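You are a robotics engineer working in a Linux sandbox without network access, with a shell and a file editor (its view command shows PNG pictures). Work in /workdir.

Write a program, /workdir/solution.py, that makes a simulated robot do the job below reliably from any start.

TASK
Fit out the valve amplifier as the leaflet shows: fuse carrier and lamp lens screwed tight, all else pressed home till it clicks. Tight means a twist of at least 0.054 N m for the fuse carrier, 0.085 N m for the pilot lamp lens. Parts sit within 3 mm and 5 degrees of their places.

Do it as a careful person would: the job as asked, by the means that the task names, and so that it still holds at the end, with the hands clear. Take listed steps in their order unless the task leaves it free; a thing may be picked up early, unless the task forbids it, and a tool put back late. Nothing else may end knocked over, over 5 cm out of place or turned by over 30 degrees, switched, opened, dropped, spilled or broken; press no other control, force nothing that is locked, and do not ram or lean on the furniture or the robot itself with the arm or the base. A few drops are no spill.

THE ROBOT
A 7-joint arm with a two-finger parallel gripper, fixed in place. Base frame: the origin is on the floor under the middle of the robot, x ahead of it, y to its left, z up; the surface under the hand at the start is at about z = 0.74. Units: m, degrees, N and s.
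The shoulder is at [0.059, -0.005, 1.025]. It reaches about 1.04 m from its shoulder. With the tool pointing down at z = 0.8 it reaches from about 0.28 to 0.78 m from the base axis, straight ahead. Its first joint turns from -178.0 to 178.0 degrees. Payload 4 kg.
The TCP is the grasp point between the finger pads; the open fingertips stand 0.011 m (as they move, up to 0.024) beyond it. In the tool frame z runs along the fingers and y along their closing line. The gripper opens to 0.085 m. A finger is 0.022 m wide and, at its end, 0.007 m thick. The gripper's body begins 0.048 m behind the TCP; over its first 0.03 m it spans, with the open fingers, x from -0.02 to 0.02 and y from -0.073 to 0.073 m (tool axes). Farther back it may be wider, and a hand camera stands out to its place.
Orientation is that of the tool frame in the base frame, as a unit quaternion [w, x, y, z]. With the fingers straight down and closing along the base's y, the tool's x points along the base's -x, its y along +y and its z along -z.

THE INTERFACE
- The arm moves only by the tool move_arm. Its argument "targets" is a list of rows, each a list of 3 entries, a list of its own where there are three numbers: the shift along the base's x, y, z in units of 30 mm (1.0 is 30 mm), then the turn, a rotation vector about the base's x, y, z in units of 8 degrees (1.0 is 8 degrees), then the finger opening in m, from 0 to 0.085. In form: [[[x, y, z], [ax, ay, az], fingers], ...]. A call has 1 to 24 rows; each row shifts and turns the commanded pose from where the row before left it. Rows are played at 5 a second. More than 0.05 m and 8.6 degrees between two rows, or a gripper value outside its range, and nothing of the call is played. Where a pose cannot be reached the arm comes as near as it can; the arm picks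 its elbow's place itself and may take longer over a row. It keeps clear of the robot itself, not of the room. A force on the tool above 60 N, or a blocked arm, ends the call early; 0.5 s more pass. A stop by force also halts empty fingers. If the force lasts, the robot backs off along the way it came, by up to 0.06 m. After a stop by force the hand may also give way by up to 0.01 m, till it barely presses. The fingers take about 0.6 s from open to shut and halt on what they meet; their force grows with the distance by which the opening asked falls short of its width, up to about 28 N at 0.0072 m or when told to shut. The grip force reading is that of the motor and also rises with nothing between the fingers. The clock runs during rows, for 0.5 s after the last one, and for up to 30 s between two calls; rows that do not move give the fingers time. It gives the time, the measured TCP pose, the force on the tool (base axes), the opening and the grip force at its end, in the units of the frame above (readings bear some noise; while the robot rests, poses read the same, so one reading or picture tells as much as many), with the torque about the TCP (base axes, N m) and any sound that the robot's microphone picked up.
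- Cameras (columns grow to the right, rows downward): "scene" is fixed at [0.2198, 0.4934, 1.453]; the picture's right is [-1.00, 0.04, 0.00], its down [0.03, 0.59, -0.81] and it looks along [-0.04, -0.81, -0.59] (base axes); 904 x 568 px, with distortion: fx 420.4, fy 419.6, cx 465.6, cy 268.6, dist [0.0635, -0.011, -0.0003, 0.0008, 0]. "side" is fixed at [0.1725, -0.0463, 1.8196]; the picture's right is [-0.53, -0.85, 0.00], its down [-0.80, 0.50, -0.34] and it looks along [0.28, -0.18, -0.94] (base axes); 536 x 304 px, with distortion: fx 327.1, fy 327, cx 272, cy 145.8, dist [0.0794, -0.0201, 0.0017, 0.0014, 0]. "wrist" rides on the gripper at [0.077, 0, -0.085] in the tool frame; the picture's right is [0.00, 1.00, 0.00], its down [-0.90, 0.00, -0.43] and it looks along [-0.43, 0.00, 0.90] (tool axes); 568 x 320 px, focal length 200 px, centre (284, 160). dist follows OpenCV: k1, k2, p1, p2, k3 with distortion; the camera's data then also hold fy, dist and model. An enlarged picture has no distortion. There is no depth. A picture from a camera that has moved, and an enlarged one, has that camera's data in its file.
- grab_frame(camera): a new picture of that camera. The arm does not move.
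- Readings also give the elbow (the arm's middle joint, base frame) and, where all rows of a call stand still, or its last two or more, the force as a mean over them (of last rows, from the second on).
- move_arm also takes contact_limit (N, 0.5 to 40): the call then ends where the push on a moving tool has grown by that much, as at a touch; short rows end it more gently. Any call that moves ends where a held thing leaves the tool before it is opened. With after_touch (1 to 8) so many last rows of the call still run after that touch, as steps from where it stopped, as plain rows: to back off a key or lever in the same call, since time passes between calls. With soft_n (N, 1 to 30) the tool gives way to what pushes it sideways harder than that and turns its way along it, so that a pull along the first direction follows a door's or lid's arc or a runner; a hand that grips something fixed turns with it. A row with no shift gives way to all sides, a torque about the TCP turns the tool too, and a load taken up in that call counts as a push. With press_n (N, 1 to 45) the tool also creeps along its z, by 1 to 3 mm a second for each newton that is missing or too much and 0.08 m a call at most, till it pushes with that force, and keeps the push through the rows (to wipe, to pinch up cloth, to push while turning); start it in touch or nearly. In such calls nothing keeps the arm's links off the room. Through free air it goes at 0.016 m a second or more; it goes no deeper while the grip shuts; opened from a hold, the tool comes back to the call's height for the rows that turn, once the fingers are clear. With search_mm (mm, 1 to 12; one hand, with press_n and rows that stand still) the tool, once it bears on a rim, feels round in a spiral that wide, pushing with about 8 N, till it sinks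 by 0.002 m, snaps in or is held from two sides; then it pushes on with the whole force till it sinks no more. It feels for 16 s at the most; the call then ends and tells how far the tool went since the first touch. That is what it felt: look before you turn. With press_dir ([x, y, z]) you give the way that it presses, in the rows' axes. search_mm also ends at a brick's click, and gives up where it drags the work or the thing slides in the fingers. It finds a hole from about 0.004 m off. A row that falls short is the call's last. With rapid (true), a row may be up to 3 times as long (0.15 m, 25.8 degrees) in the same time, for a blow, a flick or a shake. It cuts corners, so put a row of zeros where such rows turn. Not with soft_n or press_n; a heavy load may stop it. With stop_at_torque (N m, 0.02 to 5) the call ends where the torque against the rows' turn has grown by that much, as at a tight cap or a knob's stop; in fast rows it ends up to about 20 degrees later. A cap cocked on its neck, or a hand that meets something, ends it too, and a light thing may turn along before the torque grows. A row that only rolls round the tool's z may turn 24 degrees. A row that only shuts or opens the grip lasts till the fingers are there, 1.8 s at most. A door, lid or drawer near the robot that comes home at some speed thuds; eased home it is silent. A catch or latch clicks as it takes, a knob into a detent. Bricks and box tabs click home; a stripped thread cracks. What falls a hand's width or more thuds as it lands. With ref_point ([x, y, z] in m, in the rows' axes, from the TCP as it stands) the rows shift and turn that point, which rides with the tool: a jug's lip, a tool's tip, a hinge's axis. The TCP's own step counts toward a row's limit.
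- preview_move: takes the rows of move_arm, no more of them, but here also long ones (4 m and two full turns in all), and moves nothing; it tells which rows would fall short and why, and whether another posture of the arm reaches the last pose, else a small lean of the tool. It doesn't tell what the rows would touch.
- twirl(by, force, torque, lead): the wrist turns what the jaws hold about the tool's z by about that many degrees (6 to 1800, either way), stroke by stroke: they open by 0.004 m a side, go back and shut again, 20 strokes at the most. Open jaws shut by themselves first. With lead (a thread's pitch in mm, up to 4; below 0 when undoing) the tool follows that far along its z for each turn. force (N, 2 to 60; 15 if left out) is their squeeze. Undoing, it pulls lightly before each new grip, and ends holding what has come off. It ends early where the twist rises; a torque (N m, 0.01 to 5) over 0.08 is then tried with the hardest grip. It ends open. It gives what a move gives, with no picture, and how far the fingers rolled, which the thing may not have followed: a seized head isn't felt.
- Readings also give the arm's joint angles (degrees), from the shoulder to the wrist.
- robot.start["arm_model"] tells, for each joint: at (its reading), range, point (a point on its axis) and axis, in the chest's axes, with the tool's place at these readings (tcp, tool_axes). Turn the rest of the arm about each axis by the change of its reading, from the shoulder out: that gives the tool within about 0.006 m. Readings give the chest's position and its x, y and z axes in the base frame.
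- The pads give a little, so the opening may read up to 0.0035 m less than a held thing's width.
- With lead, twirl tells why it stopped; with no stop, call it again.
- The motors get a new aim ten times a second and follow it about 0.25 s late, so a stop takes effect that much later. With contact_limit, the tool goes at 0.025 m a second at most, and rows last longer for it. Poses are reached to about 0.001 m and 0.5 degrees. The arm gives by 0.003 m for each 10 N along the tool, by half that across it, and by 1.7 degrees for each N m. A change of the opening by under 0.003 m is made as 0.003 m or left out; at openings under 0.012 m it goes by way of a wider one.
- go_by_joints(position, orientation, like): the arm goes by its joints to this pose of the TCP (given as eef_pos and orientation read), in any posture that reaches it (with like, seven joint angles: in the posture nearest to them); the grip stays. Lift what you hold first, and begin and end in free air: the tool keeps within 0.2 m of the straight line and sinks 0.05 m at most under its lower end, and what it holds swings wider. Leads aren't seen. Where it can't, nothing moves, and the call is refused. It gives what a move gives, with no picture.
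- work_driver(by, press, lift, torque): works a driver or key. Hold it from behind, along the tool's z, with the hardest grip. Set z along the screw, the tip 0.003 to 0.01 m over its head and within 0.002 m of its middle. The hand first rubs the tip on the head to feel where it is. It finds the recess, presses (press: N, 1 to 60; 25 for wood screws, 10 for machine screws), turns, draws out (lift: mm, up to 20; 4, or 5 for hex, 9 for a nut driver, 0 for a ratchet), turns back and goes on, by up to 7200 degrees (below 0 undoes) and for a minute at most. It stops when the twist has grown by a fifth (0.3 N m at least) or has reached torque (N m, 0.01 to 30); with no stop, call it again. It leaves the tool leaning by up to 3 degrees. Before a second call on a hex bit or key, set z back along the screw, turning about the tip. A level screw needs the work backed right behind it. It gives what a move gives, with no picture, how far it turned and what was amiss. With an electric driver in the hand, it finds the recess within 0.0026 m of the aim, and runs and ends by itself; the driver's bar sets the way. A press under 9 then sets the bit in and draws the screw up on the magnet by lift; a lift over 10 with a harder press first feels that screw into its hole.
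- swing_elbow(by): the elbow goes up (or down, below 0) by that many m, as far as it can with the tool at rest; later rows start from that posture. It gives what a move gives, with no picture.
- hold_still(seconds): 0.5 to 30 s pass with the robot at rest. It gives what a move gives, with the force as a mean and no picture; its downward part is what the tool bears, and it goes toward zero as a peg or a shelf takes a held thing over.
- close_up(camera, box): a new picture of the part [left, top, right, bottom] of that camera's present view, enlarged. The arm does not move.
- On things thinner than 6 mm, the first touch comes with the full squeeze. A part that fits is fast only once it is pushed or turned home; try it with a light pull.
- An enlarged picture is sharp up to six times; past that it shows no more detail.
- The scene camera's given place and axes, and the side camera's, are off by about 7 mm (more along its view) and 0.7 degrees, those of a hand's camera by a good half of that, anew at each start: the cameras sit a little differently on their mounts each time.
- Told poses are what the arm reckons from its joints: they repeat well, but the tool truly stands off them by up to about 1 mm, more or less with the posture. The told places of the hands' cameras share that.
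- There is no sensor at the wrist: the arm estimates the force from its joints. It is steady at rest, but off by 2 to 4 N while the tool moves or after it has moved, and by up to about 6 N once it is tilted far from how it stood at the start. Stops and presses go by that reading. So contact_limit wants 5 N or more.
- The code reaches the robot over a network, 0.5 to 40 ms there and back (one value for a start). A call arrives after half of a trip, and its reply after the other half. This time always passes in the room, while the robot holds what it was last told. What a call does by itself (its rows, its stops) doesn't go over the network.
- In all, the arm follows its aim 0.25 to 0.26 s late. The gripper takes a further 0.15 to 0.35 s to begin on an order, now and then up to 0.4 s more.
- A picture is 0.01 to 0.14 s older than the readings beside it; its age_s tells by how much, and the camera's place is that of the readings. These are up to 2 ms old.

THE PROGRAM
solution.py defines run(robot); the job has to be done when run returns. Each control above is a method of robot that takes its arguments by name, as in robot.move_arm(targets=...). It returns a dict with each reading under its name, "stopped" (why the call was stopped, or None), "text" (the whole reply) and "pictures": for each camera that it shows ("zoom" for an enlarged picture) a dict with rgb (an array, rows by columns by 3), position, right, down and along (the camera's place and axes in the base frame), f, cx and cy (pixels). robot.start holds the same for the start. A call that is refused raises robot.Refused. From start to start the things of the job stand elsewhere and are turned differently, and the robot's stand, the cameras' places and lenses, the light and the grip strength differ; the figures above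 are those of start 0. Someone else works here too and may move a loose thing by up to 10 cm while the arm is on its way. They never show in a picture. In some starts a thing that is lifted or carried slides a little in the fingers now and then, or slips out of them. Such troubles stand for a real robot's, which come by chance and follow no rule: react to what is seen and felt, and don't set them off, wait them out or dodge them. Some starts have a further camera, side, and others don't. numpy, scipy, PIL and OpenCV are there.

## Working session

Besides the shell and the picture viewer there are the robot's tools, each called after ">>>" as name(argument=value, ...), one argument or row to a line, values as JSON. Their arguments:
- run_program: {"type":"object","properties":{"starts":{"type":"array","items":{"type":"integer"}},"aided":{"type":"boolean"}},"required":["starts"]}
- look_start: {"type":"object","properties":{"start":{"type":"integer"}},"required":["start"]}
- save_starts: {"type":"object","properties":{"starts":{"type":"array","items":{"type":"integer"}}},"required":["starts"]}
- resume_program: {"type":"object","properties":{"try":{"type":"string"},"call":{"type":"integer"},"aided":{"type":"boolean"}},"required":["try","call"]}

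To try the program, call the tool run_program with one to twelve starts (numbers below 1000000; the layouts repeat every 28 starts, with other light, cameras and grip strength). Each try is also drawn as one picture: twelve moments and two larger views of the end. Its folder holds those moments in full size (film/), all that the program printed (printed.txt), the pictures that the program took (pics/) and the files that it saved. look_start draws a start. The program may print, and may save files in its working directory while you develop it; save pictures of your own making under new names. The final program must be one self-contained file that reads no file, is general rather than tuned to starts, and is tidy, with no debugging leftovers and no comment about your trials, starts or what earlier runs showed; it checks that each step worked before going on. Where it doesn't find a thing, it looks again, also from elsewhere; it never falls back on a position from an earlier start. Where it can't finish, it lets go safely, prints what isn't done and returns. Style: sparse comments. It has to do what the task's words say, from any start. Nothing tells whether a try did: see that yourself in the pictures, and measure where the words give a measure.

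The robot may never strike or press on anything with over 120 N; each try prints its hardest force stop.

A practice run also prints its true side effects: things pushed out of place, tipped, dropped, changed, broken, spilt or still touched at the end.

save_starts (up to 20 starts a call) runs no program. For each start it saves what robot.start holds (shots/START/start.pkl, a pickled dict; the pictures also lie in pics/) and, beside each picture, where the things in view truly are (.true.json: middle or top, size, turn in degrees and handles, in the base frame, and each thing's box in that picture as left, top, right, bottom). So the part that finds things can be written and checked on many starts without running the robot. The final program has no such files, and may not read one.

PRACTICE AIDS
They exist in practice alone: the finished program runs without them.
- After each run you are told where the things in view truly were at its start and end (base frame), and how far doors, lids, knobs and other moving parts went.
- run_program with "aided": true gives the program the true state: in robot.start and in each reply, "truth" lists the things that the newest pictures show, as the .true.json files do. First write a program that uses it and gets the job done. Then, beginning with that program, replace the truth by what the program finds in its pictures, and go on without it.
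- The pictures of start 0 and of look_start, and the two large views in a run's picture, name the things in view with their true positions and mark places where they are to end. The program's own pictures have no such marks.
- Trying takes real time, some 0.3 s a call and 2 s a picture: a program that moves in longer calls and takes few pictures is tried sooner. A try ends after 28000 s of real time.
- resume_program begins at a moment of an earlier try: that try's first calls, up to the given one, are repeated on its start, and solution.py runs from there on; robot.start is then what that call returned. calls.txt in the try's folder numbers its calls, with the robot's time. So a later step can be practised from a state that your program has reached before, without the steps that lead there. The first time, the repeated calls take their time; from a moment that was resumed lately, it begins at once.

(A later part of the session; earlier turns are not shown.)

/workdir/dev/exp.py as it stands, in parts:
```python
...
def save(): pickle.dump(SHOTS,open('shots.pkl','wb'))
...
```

```bash
cd /workdir; grep -v "^    c\|^       " runs/015_start10/log.txt | cut -c1-200 | awk 'NR<8 || NR>32'
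```

```text
== seat 0 pilot bulb PILOT call 1 sim 6 real 3
  examine #1 pilot bulb  [385.3 -15.3 787.8] az  -98 tilt   0.0 sc 0.18 err [-0.7  0.8  0.5] tilt 0.0/0 moved [ 0.2 -0.5 -0.3] 9
  take tilt   0 cam- w 12 open 28 h 14 lean   0 cost 1.2 at [385.3 -15.3 813.5]
  confirm #2 region -0.04 off [-0.4 -0.4 -0.2] edge 0.26 off [0.2 0.7 0. ] err [-0.7  0.8  0.5] tilt 0.0/0
PRINT pilot bulb, PILOT: a pilot bulb has been moved
  survey
  survey #3 found 19/19
  take tilt   0 cam- w 12 open 28 h 14 lean   0 cost 1.2 at [385.3 -15.2 813.5]
  confirm #17 region -0.01 off [0. 0. 0.] edge 0.26 off [0.3 0.4 0. ] err [-0.7  0.9  0.5] tilt 0.0/0
PRINT pilot bulb, PILOT: a pilot bulb has been moved
== seat 1 fuse carrier FUSE call 308 sim 670 real 600
  survey
  survey #18 found 19/19
  examine #19 fuse carrie [385.1  44.7 777.8] az   26 tilt   0.0 sc 0.27 err [-0.9  1.3  0.4] tilt 0.0/0 moved [-0.7 -0.3  0.4] 1
  take tilt   4 cam+ w 18 open 34 h 32 lean   4 cost 1.1 at [384.2  43.2 812.8]
  confirm #20 region 0.46 off [-0.6 -0.1 -0.5] edge 0.39 off [-0.1  0.5  0. ] err [-0.9  1.3  0.4] tilt 0.0/0
  held #21 edge 0.33 foot shift [-0.1 -2.9 -2.7] turn 2.9 | before err [0.2 1.  0.8] tilt 0.2/0 | after err [ 0.2 -0.8 -1.9] tilt 3.0/0
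  bring to [122.   64.1 838.7] lean 4 az 89
  done #22 err [-1.   1.4  0.4] tilt 0.0/0
== seat 2 lamp lens PILOT call 382 sim 880 real 777
  examine #23 lamp lens   [ 450.9 -149.4  755. ] az   -7 tilt   0.0 sc 0.28 err [-1.5  1.1  0.6] tilt 0.0/0 moved [ 0.2 -0.9 -1. ] 8
  take tilt   0 cam- w 25 open 41 h 8 lean   0 cost 1.3 at [ 450.9 -149.4  772.6]
  confirm #24 region 0.50 off [-0.   0.8  0.5] edge 0.39 off [ 0.1 -0.   0. ] err [-1.5  1.1  0.6] tilt 0.0/0
  held #25 edge 0.19 foot shift [ 0.2  0.8 -3.4] turn 5.3 | before err [-0.8 -0.3  0.3] tilt 0.2/0 | after err [-0.9 -0.9 -3.1] tilt 5.1/0
  bring to [124.  -72.1 836.4] lean 0 az 76
  done #26 err [-1.1  1.3  0.6] tilt 0.0/0
== seat 3 cream knob dial 1 call 407 sim 981 real 891
  examine #27 cream knob  [ 355.9 -185.3  749.5] az  -29 tilt   0.0 sc 0.26 err [-1.1  1.1  1.1] tilt 0.0/0 moved [-0.  -0.1 -0.3] 2
  take tilt   0 cam- w 19 open 35 h 8 lean   0 cost 1.0 at [ 355.9 -185.3  772.4]
  confirm #28 region 0.10 off [0. 0. 0.] edge 0.36 off [0.  0.4 0. ] err [-1.1  1.1  1.1] tilt 0.0/0
  held #29 edge 0.18 foot shift [-0.1  0.6 -1.9] turn 4.0 | before err [-0.6  0.7  0.2] tilt 0.2/0 | after err [-0.6  0.6 -1.7] tilt 3.9/0
  bring to [-114.8  -72.8  839.1] lean 0 az 102
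  done #30 err [-1.1  1.2  0.1] tilt 0.0/0
== seat 4 black knob dial 2 call 430 sim 1025 real 935
  examine #31 black knob  [ 423.9 -225.2  749.5] az  -94 tilt   0.0 sc 0.28 err [-0.9  0.9  1.1] tilt 0.0/0 moved [ 0.  -0.1  0.2] 0
  take tilt   0 cam- w 19 open 35 h 8 lean   0 cost 1.0 at [ 423.9 -225.2  772.4]
  confirm #32 region 0.51 off [ 0.1 -0.1  0.1] edge 0.28 off [0.1 0.  0. ] err [-0.9  0.9  1.1] tilt 0.0/0
  held #33 edge 0.27 foot shift [ 0.  -0.2 -3. ] turn 2.3 | before err [-0.1 -0.6  0.3] tilt 0.2/0 | after err [-0.2 -0.4 -2.7] tilt 2.3/0
  bring to [-67.  -72.  838.5] lean 0 az 105
  done #34 err [-1.1  1.2  0.1] tilt 0.0/0
== seat 5 black knob dial 3 call 451 sim 1062 real 966
  examine #35 black knob  [ 265.7 -214.2  749.5] az   -5 tilt   0.0 sc 0.28 err [-1.5  1.2  1.1] tilt 0.0/0 moved [-0.5 -0.7 -0.4] 5
  take tilt   0 cam- w 19 open 35 h 8 lean   0 cost 1.0 at [ 265.7 -214.2  772.4]
  confirm #36 region 0.51 off [ 0.3  0.5 -0.2] edge 0.28 off [ 0.3 -0.1  0. ] err [-1.5  1.2  1.1] tilt 0.0/0
  held #37 edge 0.28 foot shift [ 0.2 -0.7 -2.9] turn 2.9 | before err [-0.1 -0.2  0.7] tilt 0.1/1 | after err [-0.1 -0.4 -2.2] tilt 2.8/1
  bring to [-19.  -71.8 838.2] lean 0 az 104
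  done #38 err [-1.2  1.2  0.1] tilt 0.0/0
== seat 6 black knob dial 4 call 472 sim 1100 real 1001
  examine #39 black knob  [ 263.9 -171.3  749.5] az  -33 tilt   0.0 sc 0.28 err [-1.2  1.   1.1] tilt 0.0/0 moved [ 0.1 -1.3 -0.1] 1
  take tilt   0 cam- w 19 open 35 h 8 lean   0 cost 1.0 at [ 263.9 -171.3  772.4]
  confirm #40 region 0.49 off [ 0.5 -0.  -0.3] edge 0.22 off [-0.   0.9  0. ] err [-1.2  1.   1.1] tilt 0.0/0
  held #41 edge 0.27 foot shift [-0.  -1.7 -3. ] turn 1.0 | before err [0.3 1.  0.9] tilt 0.3/0 | after err [ 0.3 -0.5 -2.1] tilt 1.2/0
  bring to [ 29.  -72.  838.6] lean 0 az 89
  done #42 err [-1.3  1.2  0.1] tilt 0.0/0
== seat 7 cream knob dial 5 call 496 sim 1142 real 1047
  examine #43 cream knob  [ 210.  -108.3  763.5] az  -71 tilt   0.0 sc 0.23 err [179.7 -35.1 -51.9] tilt 0.0/0 moved [ 0.3 -0.6 -0.1] 2
  take tilt   0 cam- w 19 open 35 h 8 lean   0 cost 1.0 at [ 210.  -108.3  786.4]
  confirm #44 region -0.01 off [1.  0.2 0.1] edge 0.28 off [0.1 0.1 0. ] err [179.7 -35.1 -51.9] tilt 0.0/0
PRINT cream knob, dial 5: a cream knob has been moved
  survey
  survey #45 found 13/13
  examine #46 cream knob  [ 209.8 -108.3  763.5] az  -13 tilt   0.0 sc 0.24 err [179.4 -35.1 -51.9] tilt 0.0/0 moved [-0.4 -0.5  0.3] 1
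  take tilt   0 cam- w 19 open 35 h 8 lean   0 cost 1.0 at [ 209.8 -108.3  786.4]
  confirm #47 region 0.05 off [0.9 0.8 0.3] edge 0.28 off [0.2 0.4 0. ] err [179.4 -35.1 -51.9] tilt 0.0/0
  held #48 edge 0.10 foot shift [1.7 1.6 0.3] turn 5.1 | before err [46.7  0.9 18.8] tilt 0.1/0 | after err [47.8  1.9 19.1] tilt 5.1/0
  bring to [ 76.8 -72.2 839.1] lean 0 az 43
  done #49 err [46.7  1.2  0.1] tilt 0.0/0
== seat 8 small valve ECC83 1 call 574 sim 1293 real 1159
  examine #50 small valve [-257.7  -65.   789.5] az -165 tilt   0.0 sc 0.33 err [-0.9  1.   0.1] tilt 0.0/0 moved [ 0.6 -0.3  0.3] 2
  take tilt   0 cam- w 21 open 37 h 26 lean   0 cost 0.1 at [-257.7  -65.   812.3]
  confirm #51 region 0.36 off [-0.2  1.6 -0.5] edge 0.33 off [-0.  -0.1  0. ] err [-0.9  1.   0.1] tilt 0.0/0
  held #52 edge 0.33 foot shift [ 0.  -0.   1.8] turn 0.8 | before err [-0.4  1.   0.3] tilt 0.2/0 | after err [-0.5  1.3  2.1] tilt 0.9/0
  bring to [-117.9  -12.3  855.3] lean 0 az 114
  done #53 err [-0.6  1.1  1.1] tilt 0.0/0
== seat 9 small valve ECC83 2 call 602 sim 1334 real 1226
  examine #54 small valve [-323.3  -64.9  789.5] az -173 tilt   0.0 sc 0.31 err [-0.1  1.1  0.1] tilt 0.0/0 moved [0.3 0.4 0.7] 4
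  take tilt   0 cam- w 21 open 37 h 26 lean   0 cost 0.1 at [-323.3  -64.9  812.3]
  confirm #55 region 0.39 off [-1.5 -0.3 -0.2] edge 0.35 off [-0.4 -0.4  0. ] err [-0.1  1.1  0.1] tilt 0.0/0
  held #56 edge 0.18 foot shift [ 0.2 -1.1  0.5] turn 2.5 | before err [-0.6  1.3  0.5] tilt 0.1/0 | after err [-0.6  1.4  1. ] tilt 2.7/0
  bring to [-65.8 -12.9 855.2] lean 0 az 100
  done #57 err [-0.9  1.1  0.1] tilt 0.0/0
== seat 10 small valve ECC83 3 call 629 sim 1374 real 1270
  examine #58 small valve [-389.7  -64.9  789.5] az -138 tilt   0.0 sc 0.36 err [-0.7  1.8  0.1] tilt 0.0/0 moved [2.1 0.1 0.6] 6
  take tilt   4 cam+ w 21 open 37 h 26 lean   4 cost 0.2 at [-388.5  -66.1  812.2]
  confirm #59 region 0.45 off [-2.7  0.1  0.4] edge 0.30 off [ 0.2 -0.4  0. ] err [-0.7  1.8  0.1] tilt 0.0/0
  held #60 edge 0.18 foot shift [ 0.1 -0.5  1.5] turn 1.3 | before err [-0.7  1.4  0.3] tilt 0.1/0 | after err [-0.8  1.6  1.8] tilt 1.3/0
  bring to [-13.3 -14.8 854.4] lean 4 az 105
  done #61 err [-1.2  1.1  0.1] tilt 0.0/0
== seat 11 valve shield ECC83 1 call 656 sim 1413 real 1320
  examine #62 valve shiel [-257.7 -132.1  784. ] az -130 tilt   0.0 sc 0.31 err [-0.2  1.1  0.6] tilt 0.0/0 moved [ 1.7  3.  -1.3] 5
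  take tilt   0 cam- w 28 open 44 h 29 lean   0 cost 0.5 at [-257.7 -132.1  806.9]
  confirm #63 region 0.19 off [0. 0. 0.] edge 0.34 off [-0.2  0.1  0. ] err [-0.2  1.1  0.6] tilt 0.0/0
  held #64 edge 0.31 foot shift [ 0.1 -0.3 -0.3] turn 0.2 | before err [-0.1  1.   0.2] tilt 0.3/0 | after err [-0.   0.6 -0.1] tilt 0.2/0
  bring to [-117.9  -12.4  856. ] lean 0 az 102
  done #65 err [-0.6  1.1  0.6] tilt 0.0/0
== seat 12 valve shield ECC83 2 call 683 sim 1458 real 1403
  examine #66 valve shiel [-383.8 -229.   753.4] az  -20 tilt  89.6 sc 0.41 err [-0.4  1.7  0.1] tilt 89.6/90 moved [-0.3 -0.2 -0.2] 1
  take tilt  30 cam- w 28 open 44 h 29 lean  60 cost 1.9 at [-365.4 -235.8  765.5]
  confirm #67 region 0.49 off [ 1.3 -0.3  0.8] edge 0.37 off [0.7 0.1 0. ] err [-0.4  1.7  0.1] tilt 89.6/90
  held #68 edge 0.22 foot shift [ 0.4 -0.   2. ] turn 0.4 | before err [-0.3  0.1 -1.7] tilt 0.1/1 | after err [-0.1  0.1  0.3] tilt 0.3/1
  bring to [-54.  -13.3 854. ] lean 30 az -6
  done #69 err [-0.9  1.1  0.6] tilt 0.0/0
== seat 13 valve shield ECC83 3 call 714 sim 1516 real 1461
  examine #70 valve shiel [-243.  -194.1  753.6] az  141 tilt  89.8 sc 0.39 err [-1.1  1.3  0.2] tilt 89.8/90 moved [-0.8 -0.9 -0.5] 1
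  take tilt  60 cam+ w 28 open 44 h 35 lean  30 cost 2.7 at [-256.3 -183.2  771.3]
  confirm #71 region 0.40 off [-0.2  0.5 -0.1] edge 0.38 off [0.1 0.2 0. ] err [-1.1  1.3  0.2] tilt 89.8/90
  held #72 edge 0.29 foot shift [ 0.3 -0.4 -0.8] turn 1.5 | before err [-0.3 -0.4  1. ] tilt 0.4/1 | after err [-0.5 -0.2  0.1] tilt 1.8/1
  bring to [ -3.4 -26.4 851.5] lean 60 az 126
  done #73 err [-1.2  1.1  0.6] tilt 0.0/0
== seat 14 rectifier 5Y3 call 742 sim 1581 real 1537
  examine #74 rectifier   [-323.7    5.1  804. ] az -104 tilt   0.0 sc 0.22 err [-0.4  1.8  0.6] tilt 0.0/0 moved [ 0.6 -1.1 -0.3] 3
  take tilt  15 cam+ w 39 open 55 h 56 lean  15 cost 1.5 at [-321.7    1.8  833.8]
  confirm #75 region 0.01 off [ 1.3 -0.5  0.2] edge 0.19 off [ 0.4 -0.5  0. ] err [-0.4  1.8  0.6] tilt 0.0/0
PRINT rectifier, 5Y3: a rectifier has been moved
  survey
  survey #76 found 6/6
  examine #77 rectifier   [-323.6    5.2  804. ] az -110 tilt   0.0 sc 0.22 err [-0.4  1.9  0.6] tilt 0.0/0 moved [ 0.9 -0.9 -0.4] 3
  take tilt  15 cam+ w 39 open 55 h 56 lean  15 cost 1.5 at [-321.7    1.8  833.8]
  confirm #78 region -0.03 off [-0.6 -0.9 -0. ] edge 0.18 off [-0.2 -0.3  0. ] err [-0.4  1.9  0.6] tilt 0.0/0
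PRINT rectifier, 5Y3: a rectifier has been moved
  survey
  survey #79 found 6/6
  examine #80 rectifier   [-323.7    5.1  804. ] az  -96 tilt   0.0 sc 0.23 err [-0.5  1.8  0.6] tilt 0.0/0 moved [ 0.4 -0.9 -0.5] 3
  take tilt  15 cam+ w 39 open 55 h 56 lean  15 cost 1.5 at [-321.8    1.8  833.8]
  confirm #81 region 0.02 off [ 1.2 -0.4  0.1] edge 0.19 off [ 0.4 -0.6  0. ] err [-0.5  1.8  0.6] tilt 0.0/0
PRINT rectifier, 5Y3: a rectifier has been moved
  survey
  survey #82 found 6/6
  examine #83 rectifier   [-323.6    5.   804. ] az  -82 tilt   0.0 sc 0.24 err [-0.4  1.7  0.6] tilt 0.0/0 moved [ 0.3 -1.4 -0.3] 2
  take tilt  15 cam+ w 39 open 55 h 56 lean  15 cost 1.5 at [-321.7    1.6  833.8]
  confirm #84 region 0.03 off [-0.1 -0.5 -0.4] edge 0.19 off [ 0.2 -0.1  0. ] err [-0.4  1.7  0.6] tilt 0.0/0
  held #85 edge 0.14 foot shift [-0.3 -4.4 -0.6] turn 2.3 | before err [0.2 1.  0.4] tilt 0.1/0 | after err [ 0.1 -1.4 -0.2] tilt 2.4/0
  bring to [ 65.7  61.8 874.5] lean 15 az 86
  done #86 err [ 0.3 -0.8 -0.9] tilt 0.0/3
== seat 15 power valve left 6V6 call 953 sim 1983 real 1956
  examine #87 power valve [-205.4  -18.4  791.7] az    2 tilt  26.9 sc 0.14 err [-1.   1.   2.3] tilt 26.9/32 moved [-1.5  1.1 -1.3] 7
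  take tilt   0 cam- w 29 open 45 h 50 lean  27 cost 0.3 at [-190.8  -18.   820.5]
  confirm #88 region 0.32 off [6.2 0.6 1.3] edge 0.18 off [0.1 0.3 0. ] err [-1.   1.   2.3] tilt 26.9/32
  held #89 edge 0.21 foot shift [-1.7  3.1 -1.5] turn 6.6 | before err [-0.6  0.8  1.3] tilt 0.0/5 | after err [-0.  -0.3 -0.5] tilt 6.6/5
  bring to [ 46.2  -8.4 869.9] lean 0 az 118
PRINT power valve, left 6V6: it did not click home
  put_down
  put at power valve [-299.9 -300.6  763.7] az -120 tilt  69.9 sc 0.14
  examine #90 LOST power valve [-299.9 -300.6  763.7] az -120 tilt  69.9 sc 0.14 err [ -75.  -352.6   -4.7] tilt 69.9/92
PRINT power valve, left 6V6: a power valve is not where it was
  survey
  survey #91 found 4/5
  examine #92 power valve [-226.2   53.   769.4] az  140 tilt  91.7 sc 0.24 err [-1.3  1.   1. ] tilt 91.7/92 moved [ 0.5 -0.1  0.3] 4
  take tilt 110 cam+ w 29 open 40 h 61 lean  18 cost 3.8 at [-235.5   60.9  788.1]
  confirm #93 region 0.34 off [-1.7 -1.1  0.6] edge 0.18 off [0.5 0.1 0. ] err [-1.3  1.   1. ] tilt 91.7/92
  put_down
  put at power valve [-300.6 -299.6  755.8] az -150 tilt  90.3 sc 0.24
  examine #94 power valve [-300.2 -298.1  755.1] az -150 tilt  91.4 sc 0.24 err [-0.9  1.3  0.7] tilt 91.4/92 moved [ 0.4  1.5 -0.7] 1
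  take tilt  30 cam- w 29 open 45 h 42 lean  61 cost 1.2 at [-318.8 -308.8  766.4]
  confirm #95 region 0.41 off [-2.9 -1.2  0.5] edge 0.24 off [-0.9 -0.5  0. ] err [-0.9  1.3  0.7] tilt 91.4/92
  held #96 edge 0.10 foot shift [-5.   0.5  2.2] turn 6.6 | before err [0.1 0.1 0. ] tilt 0.3/1 | after err [-0.2  0.1  2. ] tilt 6.3/1
  bring to [ 57.8  -9.2 858.3] lean 30 az -6
  done #97 err [-0.6  0.9  0.1] tilt 0.0/1
== seat 16 power valve right 6V6 call 1106 sim 2252 real 2394
  survey
  survey #98 found 3/4
  survey
  survey #99 found 3/4
  survey
  survey #100 found 3/4
PRINT power valve, right 6V6: no such part is to be seen
  survey
  survey #101 found 3/4
  survey
  survey #102 found 3/4
  survey
  survey #103 found 3/4
PRINT power valve, right 6V6: no such part is to be seen
  survey
  survey #104 found 3/4
  survey
  survey #105 found 3/4
  survey
  survey #106 found 3/4
PRINT power valve, right 6V6: no such part is to be seen
  survey
  survey #107 found 3/4
  survey
  survey #108 found 3/4
  survey
  survey #109 found 3/4
PRINT power valve, right 6V6: no such part is to be seen
  survey
  survey #110 found 3/4
  survey
  survey #111 found 3/4
  survey
  survey #112 found 3/4
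PRINT power valve, right 6V6: no such part is to be seen
  survey
  survey #113 found 3/4
  survey
  survey #114 found 3/4
  survey
  survey #115 found 3/4
PRINT power valve, right 6V6: no such part is to be seen
== seat 17 handle left grommets call 1985 sim 3923 real 3792
  examine #116 handle      [250.   19.9 792. ] az  -64 tilt   0.0 sc 0.26 no truth moved [ 0.  -0.1  0. ] 0
  take tilt   0 cam- w 12 open 28 h 55 lean   0 cost 0.0 at [250.   19.9 837. ]
  confirm #117 region 0.16 off [0. 0. 0.] edge 0.19 off [ 0.2 -2.4  0. ] no truth
  held #118 edge 0.18 foot shift [-0.  -0.1 -8.7] turn 3.3 | before no truth | after no truth
  bring to [-166.    -0.2  874.8] lean 0 az 90
  done #119 no truth
== seat 18 handle right grommets call 2013 sim 3970 real 3839
  examine #120 handle      [309.9  19.8 792. ] az   25 tilt   0.0 sc 0.32 no truth moved [-0.1 -0.2 -0. ] 0
  take tilt   0 cam+ w 12 open 28 h 55 lean   0 cost 0.0 at [309.9  19.8 837. ]
  confirm #121 region 0.18 off [0. 0. 0.] edge 0.18 off [ 0.2 -1.7  0. ] no truth
  held #122 edge 0.23 foot shift [ 0.  -2.9 -1. ] turn 2.9 | before no truth | after no truth
  bring to [166.   -0.6 875.1] lean 0 az 90
  done #123 no truth
PRINT not done: pilot bulb, PILOT
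PRINT not done: power valve, right 6V6
END sim 4007 real 3879 calls 2040
```

View /workdir/runs/015_start10/film.png

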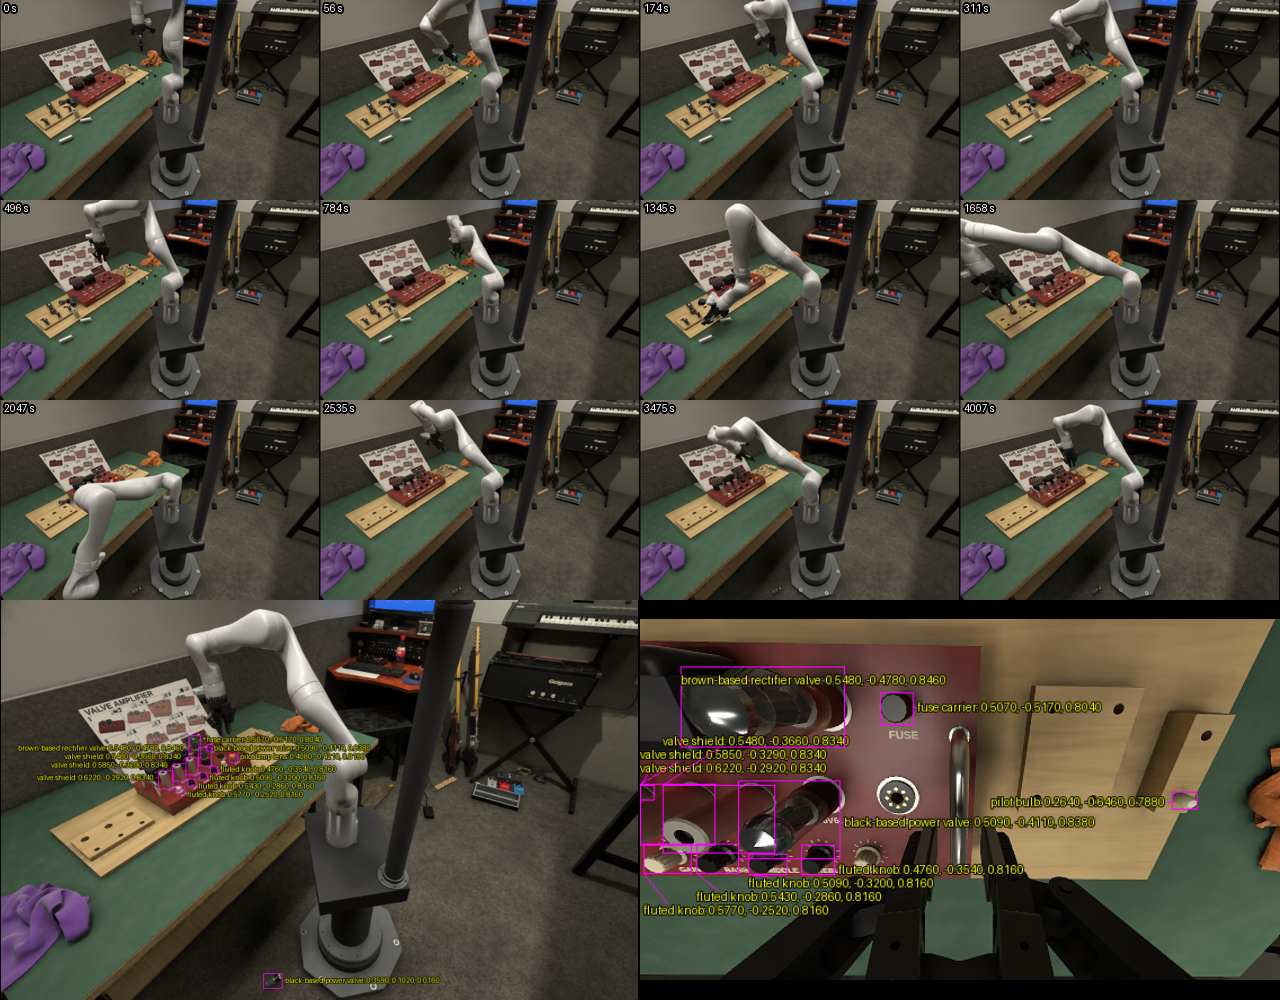

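```bash
cd /workdir/runs/015_start10; cat > /workdir/dev/tile.py <<'E'
import sys,glob
from PIL import Image,ImageDraw
d=sys.argv[1]; d=glob.glob('/workdir/runs/'+d+'*')[-1] if not d.startswith('/') else d
W=int(sys.argv[3]) if len(sys.argv)>3 else 1704
ims=[]
for k in sys.argv[2].split(','):
    f=glob.glob(f'{d}/{int(k):03d}_*.jpg')[0]; im=Image.open(f); ImageDraw.Draw(im).text((4,4),f.split('/')[-1],fill=(0,255,255)); ims.append(im)
x=y=0; out=Image.new('RGB',(1704,320*len(ims)))
for im in ims:
    if x+im.width>1704: x=0;y+=320
    out.paste(im,(x,y)); x+=im.width
out=out.crop((0,0,1704,y+320)); out.resize((W,out.height*W//1704),Image.LANCZOS).save('/workdir/tmp/a.png')
E
python3 /workdir/dev/tile.py 015 2,44,75,87,89,96,33,85,118,64; sed -n '/seat 15/,/examine #90/p' log.txt | grep "^    c" | tail -32 | cut -c1-170; ls -la | head -20; du -sh .
```

```text
    c966 t2009 move_arm 1  p [-190.4  -18.4  820.4] F [-1.9  0.9 -0.5] w 28.8 J [-52, 63, -44, 65, 15, 54, 69] 
    c967 t2010 move_arm 4  p [-190.5  -17.9  828.6] F [-1.3  0.5 -1.9] w 28.8 J [-52, 63, -44, 64, 14, 55, 69] 
    c968 t2012 swing_elbow  {'by': 0.15} p [-190.6  -17.9  828.5] F [-0.5  0.6 -1.8] w 28.8 J [-43, 57, -21, 65, -11, 55, 84] ['out of reach, approached as far as the arm
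    c969 t2016 move_arm 16  p [ 46.2  -8.5 892.1] F [ 0.4 -0.3 -1.6] w 28.8 J [-41, 48, 4, 62, -3, 71, 28] 
    c971 t2018 move_arm 6 {'contact_limit': 6} p [ 46.2  -8.2 882.9] F [-0.8 -1.4  0.5] w 28.8 J [-41, 48, 4, 62, -3, 70, 28] ["stopped in row 5: the force on the tool ch
    c972 t2018 move_arm 2  p [ 46.2  -8.1 882.9] F [-0.9 -1.9  3. ] w 28.8 J [-41, 48, 4, 62, -3, 70, 28] 
    c973 t2019 move_arm 2  p [ 46.2  -8.  882.9] F [-0.9 -2.9  6. ] w 28.8 J [-41, 48, 4, 62, -3, 70, 28] 
    c974 t2020 move_arm 2  p [ 46.2  -7.8 883. ] F [-0.9 -3.7  8.6] w 28.8 J [-41, 48, 4, 62, -3, 70, 28] 
    c975 t2021 move_arm 2  p [ 46.2  -7.5 883. ] F [-0.9 -4.1 11.4] w 28.8 J [-41, 48, 4, 62, -3, 69, 28] 
    c976 t2022 move_arm 2  p [ 46.2  -7.6 883. ] F [-0.1 -4.7 14.2] w 28.8 J [-41, 48, 4, 62, -3, 69, 28] 
    c977 t2023 move_arm 2  p [ 46.1  -7.5 883. ] F [ 0.1 -5.6 17. ] w 28.8 J [-41, 48, 4, 62, -3, 69, 28] 
    c978 t2024 move_arm 2  p [ 46.1  -7.5 883. ] F [-0.1 -6.6 19.8] w 28.8 J [-41, 48, 4, 62, -3, 69, 28] 
    c979 t2025 move_arm 2  p [ 46.2  -7.7 883. ] F [-0.1 -5.  22.7] w 28.8 J [-41, 48, 4, 62, -3, 69, 28] 
    c980 t2026 move_arm 2  p [ 46.   -7.3 883. ] F [ 0.2 -6.4 25.2] w 28.8 J [-41, 48, 4, 62, -3, 69, 28] 
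    c981 t2027 move_arm 2  p [ 45.7  -6.8 882.9] F [-0.2 -6.2 27.8] w 28.8 J [-41, 48, 4, 62, -3, 69, 28] 
    c982 t2028 move_arm 2  p [ 45.5  -6.4 882.9] F [-0.6 -5.9 29.8] w 28.8 J [-41, 48, 4, 62, -3, 69, 28] 
    c983 t2028 move_arm 2  p [ 44.9  -5.3 882.7] F [-0.4 -5.7 31.1] w 28.8 J [-41, 48, 4, 62, -3, 68, 28] 
    c984 t2029 move_arm 2  p [ 44.5  -4.2 882.4] F [-1.2 -5.2 33.8] w 28.8 J [-41, 48, 4, 63, -3, 68, 28] 
    c985 t2030 move_arm 2  p [ 44.1  -3.6 882.1] F [-1.9 -4.3 34.9] w 28.8 J [-41, 48, 4, 63, -3, 68, 28] 
    c986 t2031 move_arm 2  p [ 43.2  -2.5 881.1] F [-3.1 -3.3 35.7] w 28.8 J [-41, 48, 4, 63, -3, 68, 28] 
    c987 t2032 move_arm 2  p [ 43.1  -2.3 880.4] F [-3.6 -3.  37.2] w 28.8 J [-41, 48, 4, 63, -3, 67, 28] 
    c988 t2034 move_arm 8  p [ 43.1  -3.  902.3] F [-1.1 -1.6 -1.6] w 28.8 J [-41, 48, 4, 59, -3, 73, 28] 
    c989 t2041 move_arm 24  p [-313.2 -325.3  852.1] F [ 2.6  1.1 -0.9] w 28.8 J [37, 62, -6, 86, 61, 90, 69] 
    c990 t2042 move_arm 3  p [-315.4 -327.1  792.1] F [2.  0.1 0.2] w 28.8 J [37, 69, -6, 84, 62, 87, 66] 
    c991 t2044 move_arm 7 {'contact_limit': 6} p [-315.4 -326.6  775.1] F [ 2.7  0.6 -1.2] w 28.8 J [38, 71, -6, 83, 62, 86, 65] 
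    c992 t2044 move_arm 2  p [-315.4 -326.6  775.2] F [ 2.6  0.5 -1.5] w 28.8 J [38, 71, -6, 83, 62, 86, 65] 
    c993 t2046 move_arm 1  p [-314.9 -327.4  775.7] F [ 2.7  0.1 -1. ] w 43.5 J [38, 71, -6, 83, 62, 86, 65] 
    c994 t2047 move_arm 6  p [-333.9 -359.8  789. ] F [ 2.3  1.6 -1.4] w 43.5 J [40, 70, -7, 80, 60, 90, 67] ['heard: thud']
    c995 t2052 move_arm 16  p [-286.9 -385.   852. ] F [ 0.6 -1.5 -1.5] w 43.5 J [15, 40, -10, 91, 20, 67, 26] 
    c997 t2058 move_arm 24  p [-284.4 -378.9  878.6] F [-2.1  0.1 -1.9] w 43.5 J [-2, 24, 8, 122, -58, 37, -63] 
    c998 t2059 move_arm 2  p [-284.6 -379.1  878.6] F [-2.   0.1 -2. ] w 43.5 J [-2, 24, 8, 122, -58, 37, -62] 
    c1000 t2061 move_arm 9  p [-280.  -267.   860.4] F [-0.9 -0.1 -1.3] w 43.5 J [-11, 46, 7, 81, -32, 74, -43] 
total 446548
drwxr-xr-x  4 agent agent    12288 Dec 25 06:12 .
drwxr-xr-x 28 agent agent     4096 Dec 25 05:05 ..
-rw-r--r--  1 agent agent    75502 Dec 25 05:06 001_examine.jpg
-rw-r--r--  1 agent agent  1642125 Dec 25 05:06 001_examine.pkl
-rw-r--r--  1 agent agent    28325 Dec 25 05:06 002_confirm.jpg
-rw-r--r--  1 agent agent   550122 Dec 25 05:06 002_confirm.pkl
-rw-r--r--  1 agent agent 10919989 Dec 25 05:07 003_survey.pkl
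-rw-r--r--  1 agent agent    75261 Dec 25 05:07 004_examine.jpg
-rw-r--r--  1 agent agent  1642088 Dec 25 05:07 004_examine.pkl
-rw-r--r--  1 agent agent    28161 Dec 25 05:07 005_confirm.jpg
-rw-r--r--  1 agent agent   550085 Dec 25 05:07 005_confirm.pkl
-rw-r--r--  1 agent agent 10919989 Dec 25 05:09 006_survey.pkl
-rw-r--r--  1 agent agent    75165 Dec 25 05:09 007_examine.jpg
-rw-r--r--  1 agent agent  1642088 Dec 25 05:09 007_examine.pkl
-rw-r--r--  1 agent agent    28341 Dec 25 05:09 008_confirm.jpg
-rw-r--r--  1 agent agent   550085 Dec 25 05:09 008_confirm.pkl
-rw-r--r--  1 agent agent 10919989 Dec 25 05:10 009_survey.pkl
-rw-r--r--  1 agent agent    75364 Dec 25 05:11 010_examine.jpg
-rw-r--r--  1 agent agent  1642088 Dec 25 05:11 010_examine.pkl
627M	.
```

View /workdir/tmp/a.png

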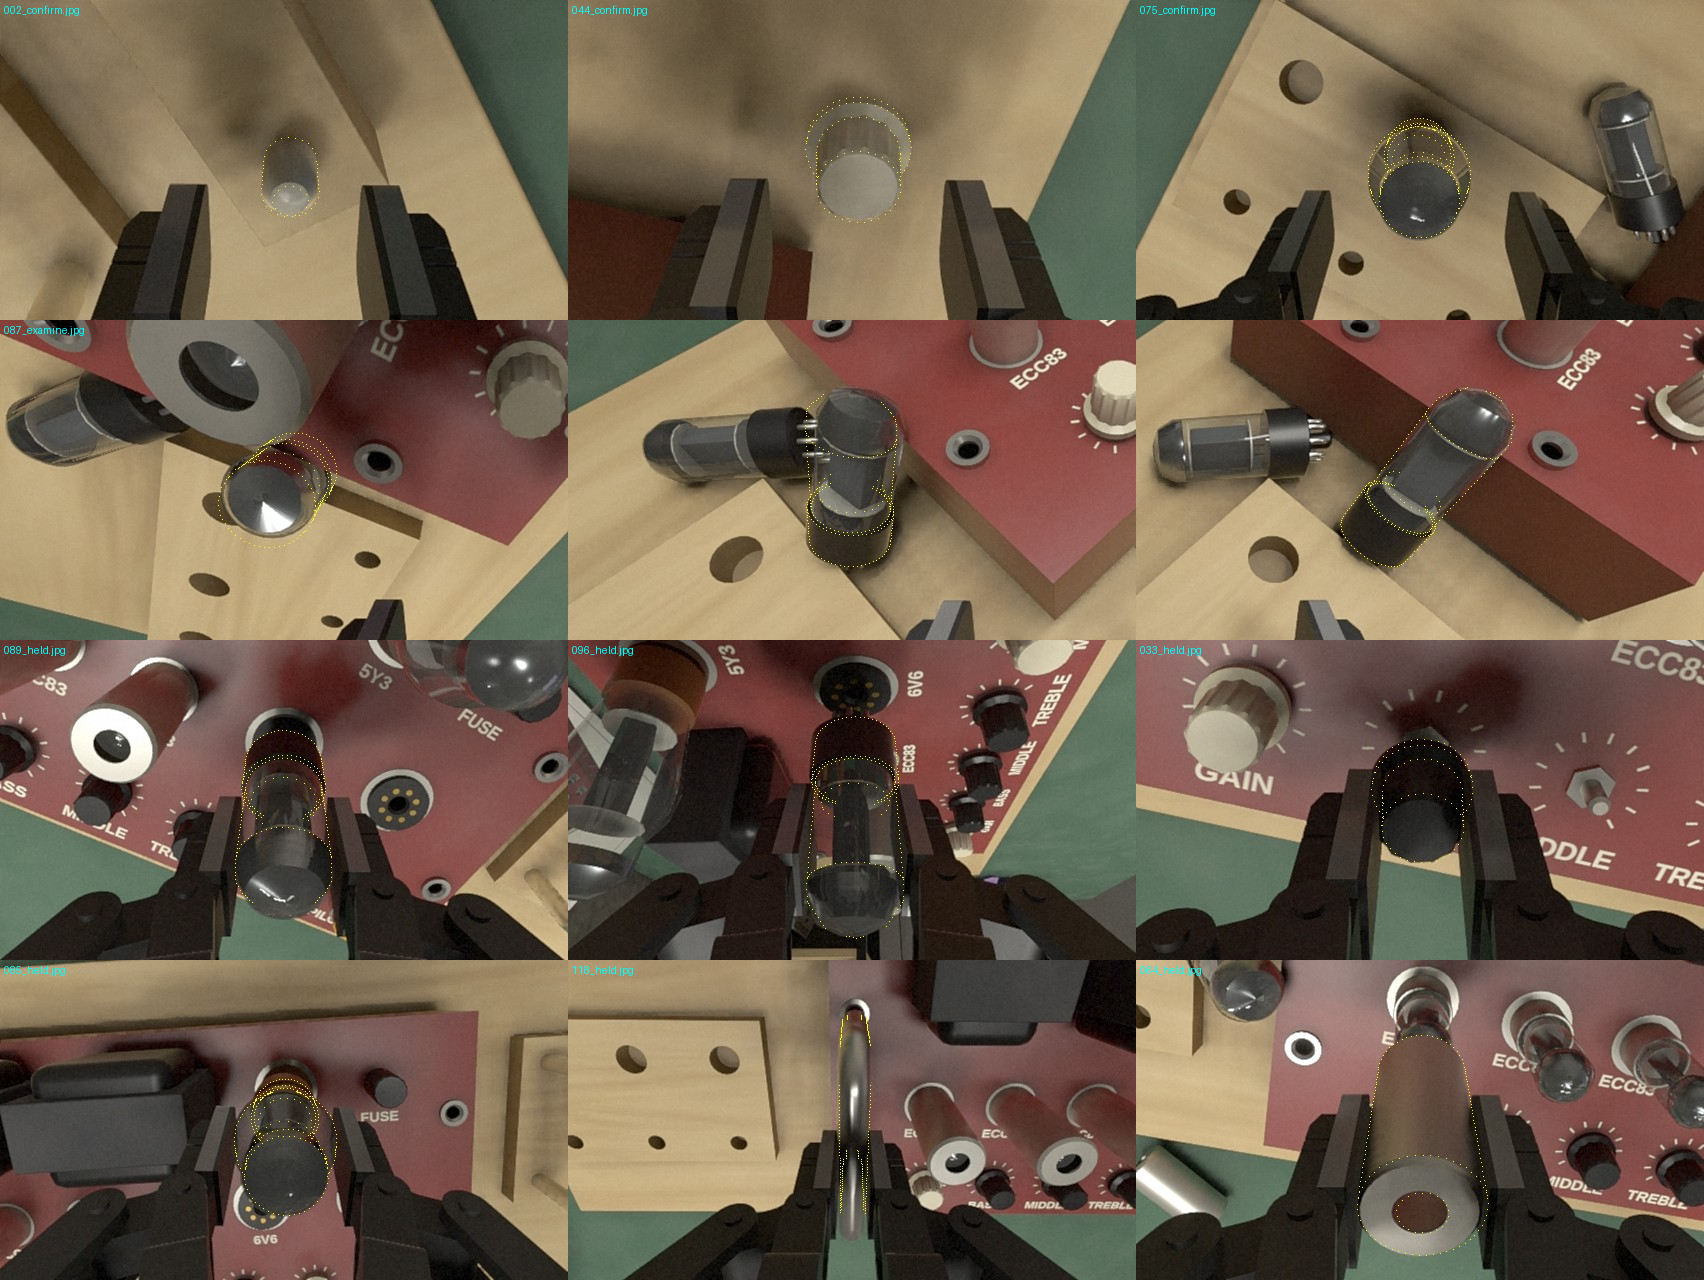

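```bash
cd /workdir/runs/015_start10; df -h /workdir | tail -1; s(){ sed -n "/$1/,/$2/p" log.txt | grep "^    c" | sed 's/ J \[[^]]*\]//; s/move_arm //; s/the force on the tool changed by//; s/the commanded pose is now the measured one//' | cut -c5-${3:-150}; }; echo rect; s "held #85" "done #86"; echo fuse; s "held #21" "done #22" 330; echo lens;  s "held #25" "done #26" 330; echo knob; s "held #33" "done #34" 250; echo shield60; s "held #72" "done #73" 250; echo handle; s "held #118" "done #119" 250
```

```text
/dev/vda        252G  3.0G   79G   4% /
rect
c932 t1963 6 {'contact_limit': 6} p [ 65.4  62.  884.1] F [ 0.1 -0.   0.1] w 38.4 ["stopped in row 6:  as much as was asked; the commanded pose no
c933 t1964 2  p [ 65.1  61.9 884. ] F [0.4 0.4 1.4] w 38.4 
c934 t1965 2  p [ 65.4  62.2 883.3] F [ 0.6 -1.1  3.5] w 38.4 
c935 t1966 2  p [ 65.4  62.2 882.6] F [-0.3 -1.1  5.3] w 38.4 
c936 t1967 2  p [ 65.4  62.4 879.7] F [-0.6 -1.6  4.7] w 38.4 
c937 t1968 2  p [ 65.4  62.3 879.6] F [-0.5 -1.9  7.5] w 38.4 
c938 t1969 2  p [ 65.4  62.5 879.2] F [-0.1 -3.4  9.2] w 38.4 
c939 t1970 2  p [ 65.4  62.  879.1] F [-0.4 -2.8  9.2] w 38.4 
c940 t1971 2  p [ 65.4  62.6 878.8] F [-0.3 -3.1 11.1] w 38.4 
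c941 t1972 2  p [ 65.2  64.  878.2] F [-0.  -2.4 13.8] w 38.4 
c942 t1973 2  p [ 65.2  64.2 878. ] F [-0.  -2.3 15.3] w 38.4 
c943 t1974 2  p [ 65.3  64.9 877.8] F [-0.3 -1.7 17.3] w 38.4 
c944 t1974 2  p [ 65.4  65.4 877.5] F [-0.5 -2.1 18.9] w 38.4 
c945 t1975 2  p [ 65.7  66.1 877.1] F [ 0.2 -2.5 20.9] w 38.4 
c946 t1976 2  p [ 65.7  66.3 877. ] F [ 0.4 -2.1 22.3] w 38.4 
c947 t1977 2  p [ 65.8  67.  876.8] F [ 0.7 -1.8 24. ] w 38.4 
c948 t1978 2  p [ 65.7  67.1 876.6] F [ 0.6 -1.5 26. ] w 38.4 
c949 t1979 2  p [ 65.5  66.8 873.8] F [ 0.8 -0.9 24.5] w 38.4 ['heard: snap']
c950 t1980 3  p [ 65.6  66.2 873.8] F [ 0.9  0.5 -1.2] w 38.4 
c951 t1981 1  p [ 65.7  66.1 873.7] F [ 1.   0.1 -1.2] w 52.8 
c952 t1983 5  p [ 64.7  57.2 901.6] F [-0.  -1.6 -1.4] w 52.8 
fuse
c375 t809 9 {'contact_limit': 6} p [123.   63.9 842.1] F [ 0.4 -1.3 -0.4] w 18.9 ["stopped in row 9:  as much as was asked; the commanded pose now lies on the row's line, as far along as the tool got"]
c376 t810 2  p [122.9  63.9 842.1] F [ 1.7 -3.1  2.4] w 18.9 
c377 t811 2  p [122.9  64.  842.1] F [ 2.  -4.   4.8] w 18.9 
c378 t876 twirl  {'by': 720, 'force': 25, 'torque': 0.08, 'lead': 1.0} p [123.   63.1 839.2] F [-1.2 -1.1 -0.9] w 28.5 ['fingers rolled: 710.0', 'strokes: 7', 'stopped: the twist at the wrist rose to the torque asked for']
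c379 t878 2  p [123.1  63.1 839.3] F [-1.1 -1.  -0.7] w 18.9 
c380 t878 1  p [123.   63.1 839.3] F [-1.2 -1.  -0.9] w 33.3 
c381 t880 4  p [123.5  62.2 859.3] F [-0.4  0.  -0.8] w 33.3 
lens
c397 t909 8 {'contact_limit': 6} p [124.1 -72.5 841.8] F [ 0.1 -1.8 -0.3] w 25.0 ["stopped in row 8:  as much as was asked; the commanded pose now lies on the row's line, as far along as the tool got"]
c398 t915 4 {'press_n': 10, 'search_mm': 5} p [124.6 -74.  839.6] F [ 0.6 -1.1  7. ] w 25.0 ['the tool went since the first touch: [-0.0016, 0.0007, -0.0019]', 'stopped in row 4: it sank and bears again, or is held from two sides; ']
c399 t916 2  p [124.6 -74.  839.6] F [ 0.1 -1.5  2.7] w 25.0 
c400 t917 2  p [124.6 -74.  839.6] F [ 0.1 -2.5  6.2] w 25.0 
c401 t918 2  p [124.6 -74.  839.6] F [ 0.1 -3.6  9.6] w 25.0 
c402 t919 2  p [124.6 -74.  839.6] F [-0.  -4.9 12.9] w 25.0 
c403 t977 twirl  {'by': 720, 'force': 25, 'torque': 0.12, 'lead': 1.0} p [124.9 -74.  835.7] F [-1.3  0.1  0.2] w 37.1 ['fingers rolled: 683.0', 'strokes: 6', 'stopped: the twist at the wrist rose to the torque asked for']
c404 t979 2  p [124.9 -74.  835.8] F [-1.3  0.1  0.3] w 24.3 
c405 t980 1  p [124.9 -74.  835.8] F [-1.3  0.1  0.2] w 38.4 
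c406 t981 5  p [125.1 -74.9 866.5] F [-1.1 -0.7 -1.9] w 38.4 
knob
c446 t1055 6 {'contact_limit': 6} p [-67.1 -72.5 846.9] F [ 0.1 -1.3 -0.3] w 18.2 ["stopped in row 6:  as much as was asked; the commanded pose now lies on the row's line, as far along as the tool got"]
c447 t1058 4 {'press_n': 10, 'search_mm': 5} p [-66.2 -73.3 839.1] F [ 1.  -3.1  5.1] w 18.2 ['the tool went since the first touch: [-0.0009, 0.0001, -0.0078]', 'heard: snap', 'stopped in row 4: it sank and bears again, or is held from two sides;
c448 t1059 2  p [-66.2 -73.3 839.1] F [-1.6  0.1 -0.1] w 18.2 
c449 t1060 1  p [-66.2 -73.3 839. ] F [-1.7  0.2 -0.4] w 32.3 
c450 t1062 4  p [-66.6 -73.3 858.9] F [ 0.6 -0.9 -1.6] w 32.3 
shield60
c732 t1554 15 {'contact_limit': 6} p [ -3.8 -26.4 868.3] F [-0.3  1.6 -1.1] w 27.5 ["stopped in row 14:  as much as was asked; the commanded pose now lies on the row's line, as far along as the tool got"]
c733 t1572 4 {'press_n': 10, 'search_mm': 5} p [ -1.6 -27.  852.3] F [-0.3  0.8  7. ] w 27.2 ['the tool went since the first touch: [-0.0008, -0.0006, -0.0012]']
c734 t1573 2  p [ -1.6 -26.8 852.3] F [ 0.2 -2.2 10.5] w 27.2 
c735 t1574 2  p [ -1.6 -26.9 852.1] F [ 0.5 -3.3 14. ] w 27.2 
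c736 t1575 2  p [ -1.6 -26.8 852. ] F [ 0.8 -4.4 17. ] w 27.2 
c737 t1576 2  p [ -1.6 -26.7 851.8] F [ 0.9 -4.2 19. ] w 27.2 
c738 t1577 2  p [ -1.7 -27.3 851.1] F [ 0.4 -5.7 19.4] w 27.2 ['heard: snap']
c739 t1578 2  p [ -1.8 -27.3 851.1] F [-0.5 -1.5  6. ] w 27.2 
c740 t1579 1  p [ -1.8 -27.4 851. ] F [-0.9  0.3 -1.4] w 41.3 
c741 t1581 5  p [ 15.3 -48.8 859.4] F [-1.8  1.8 -1.8] w 41.3 
handle
c2003 t3961 6 {'contact_limit': 6} p [-166.5   -0.3  876.2] F [-0.9  0.4  0.6] w 11.5 ["stopped in row 6:  as much as was asked; the commanded pose now lies on the row's line, as far along as the tool got"]
c2004 t3962 2  p [-166.5   -0.2  876.1] F [-0.7 -0.3  3.2] w 11.5 
c2005 t3962 2  p [-166.7   -0.   876.1] F [-0.3 -0.8  5.8] w 11.5 
c2006 t3963 2  p [-166.4    0.3  875.9] F [-0.4 -1.7  8.3] w 11.5 
c2007 t3964 2  p [-166.3    0.3  875.9] F [-0.3 -1.  10. ] w 11.5 
c2008 t3965 2  p [-166.3    0.3  875.8] F [-0.2 -1.8 12.7] w 11.5 
c2009 t3966 2  p [-165.3    0.   874.8] F [ 1.3 -4.9 14.8] w 11.5 ['heard: snap']
c2010 t3967 2  p [-165.3    0.   874.8] F [-1.  -1.7  0.8] w 11.5 
c2011 t3968 1  p [-165.3    0.   874.8] F [-1.6 -0.6  0.4] w 25.6 
c2012 t3970 5  p [-165.     0.1  899.9] F [-1.8 -1.1 -1.9] w 25.6 
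```

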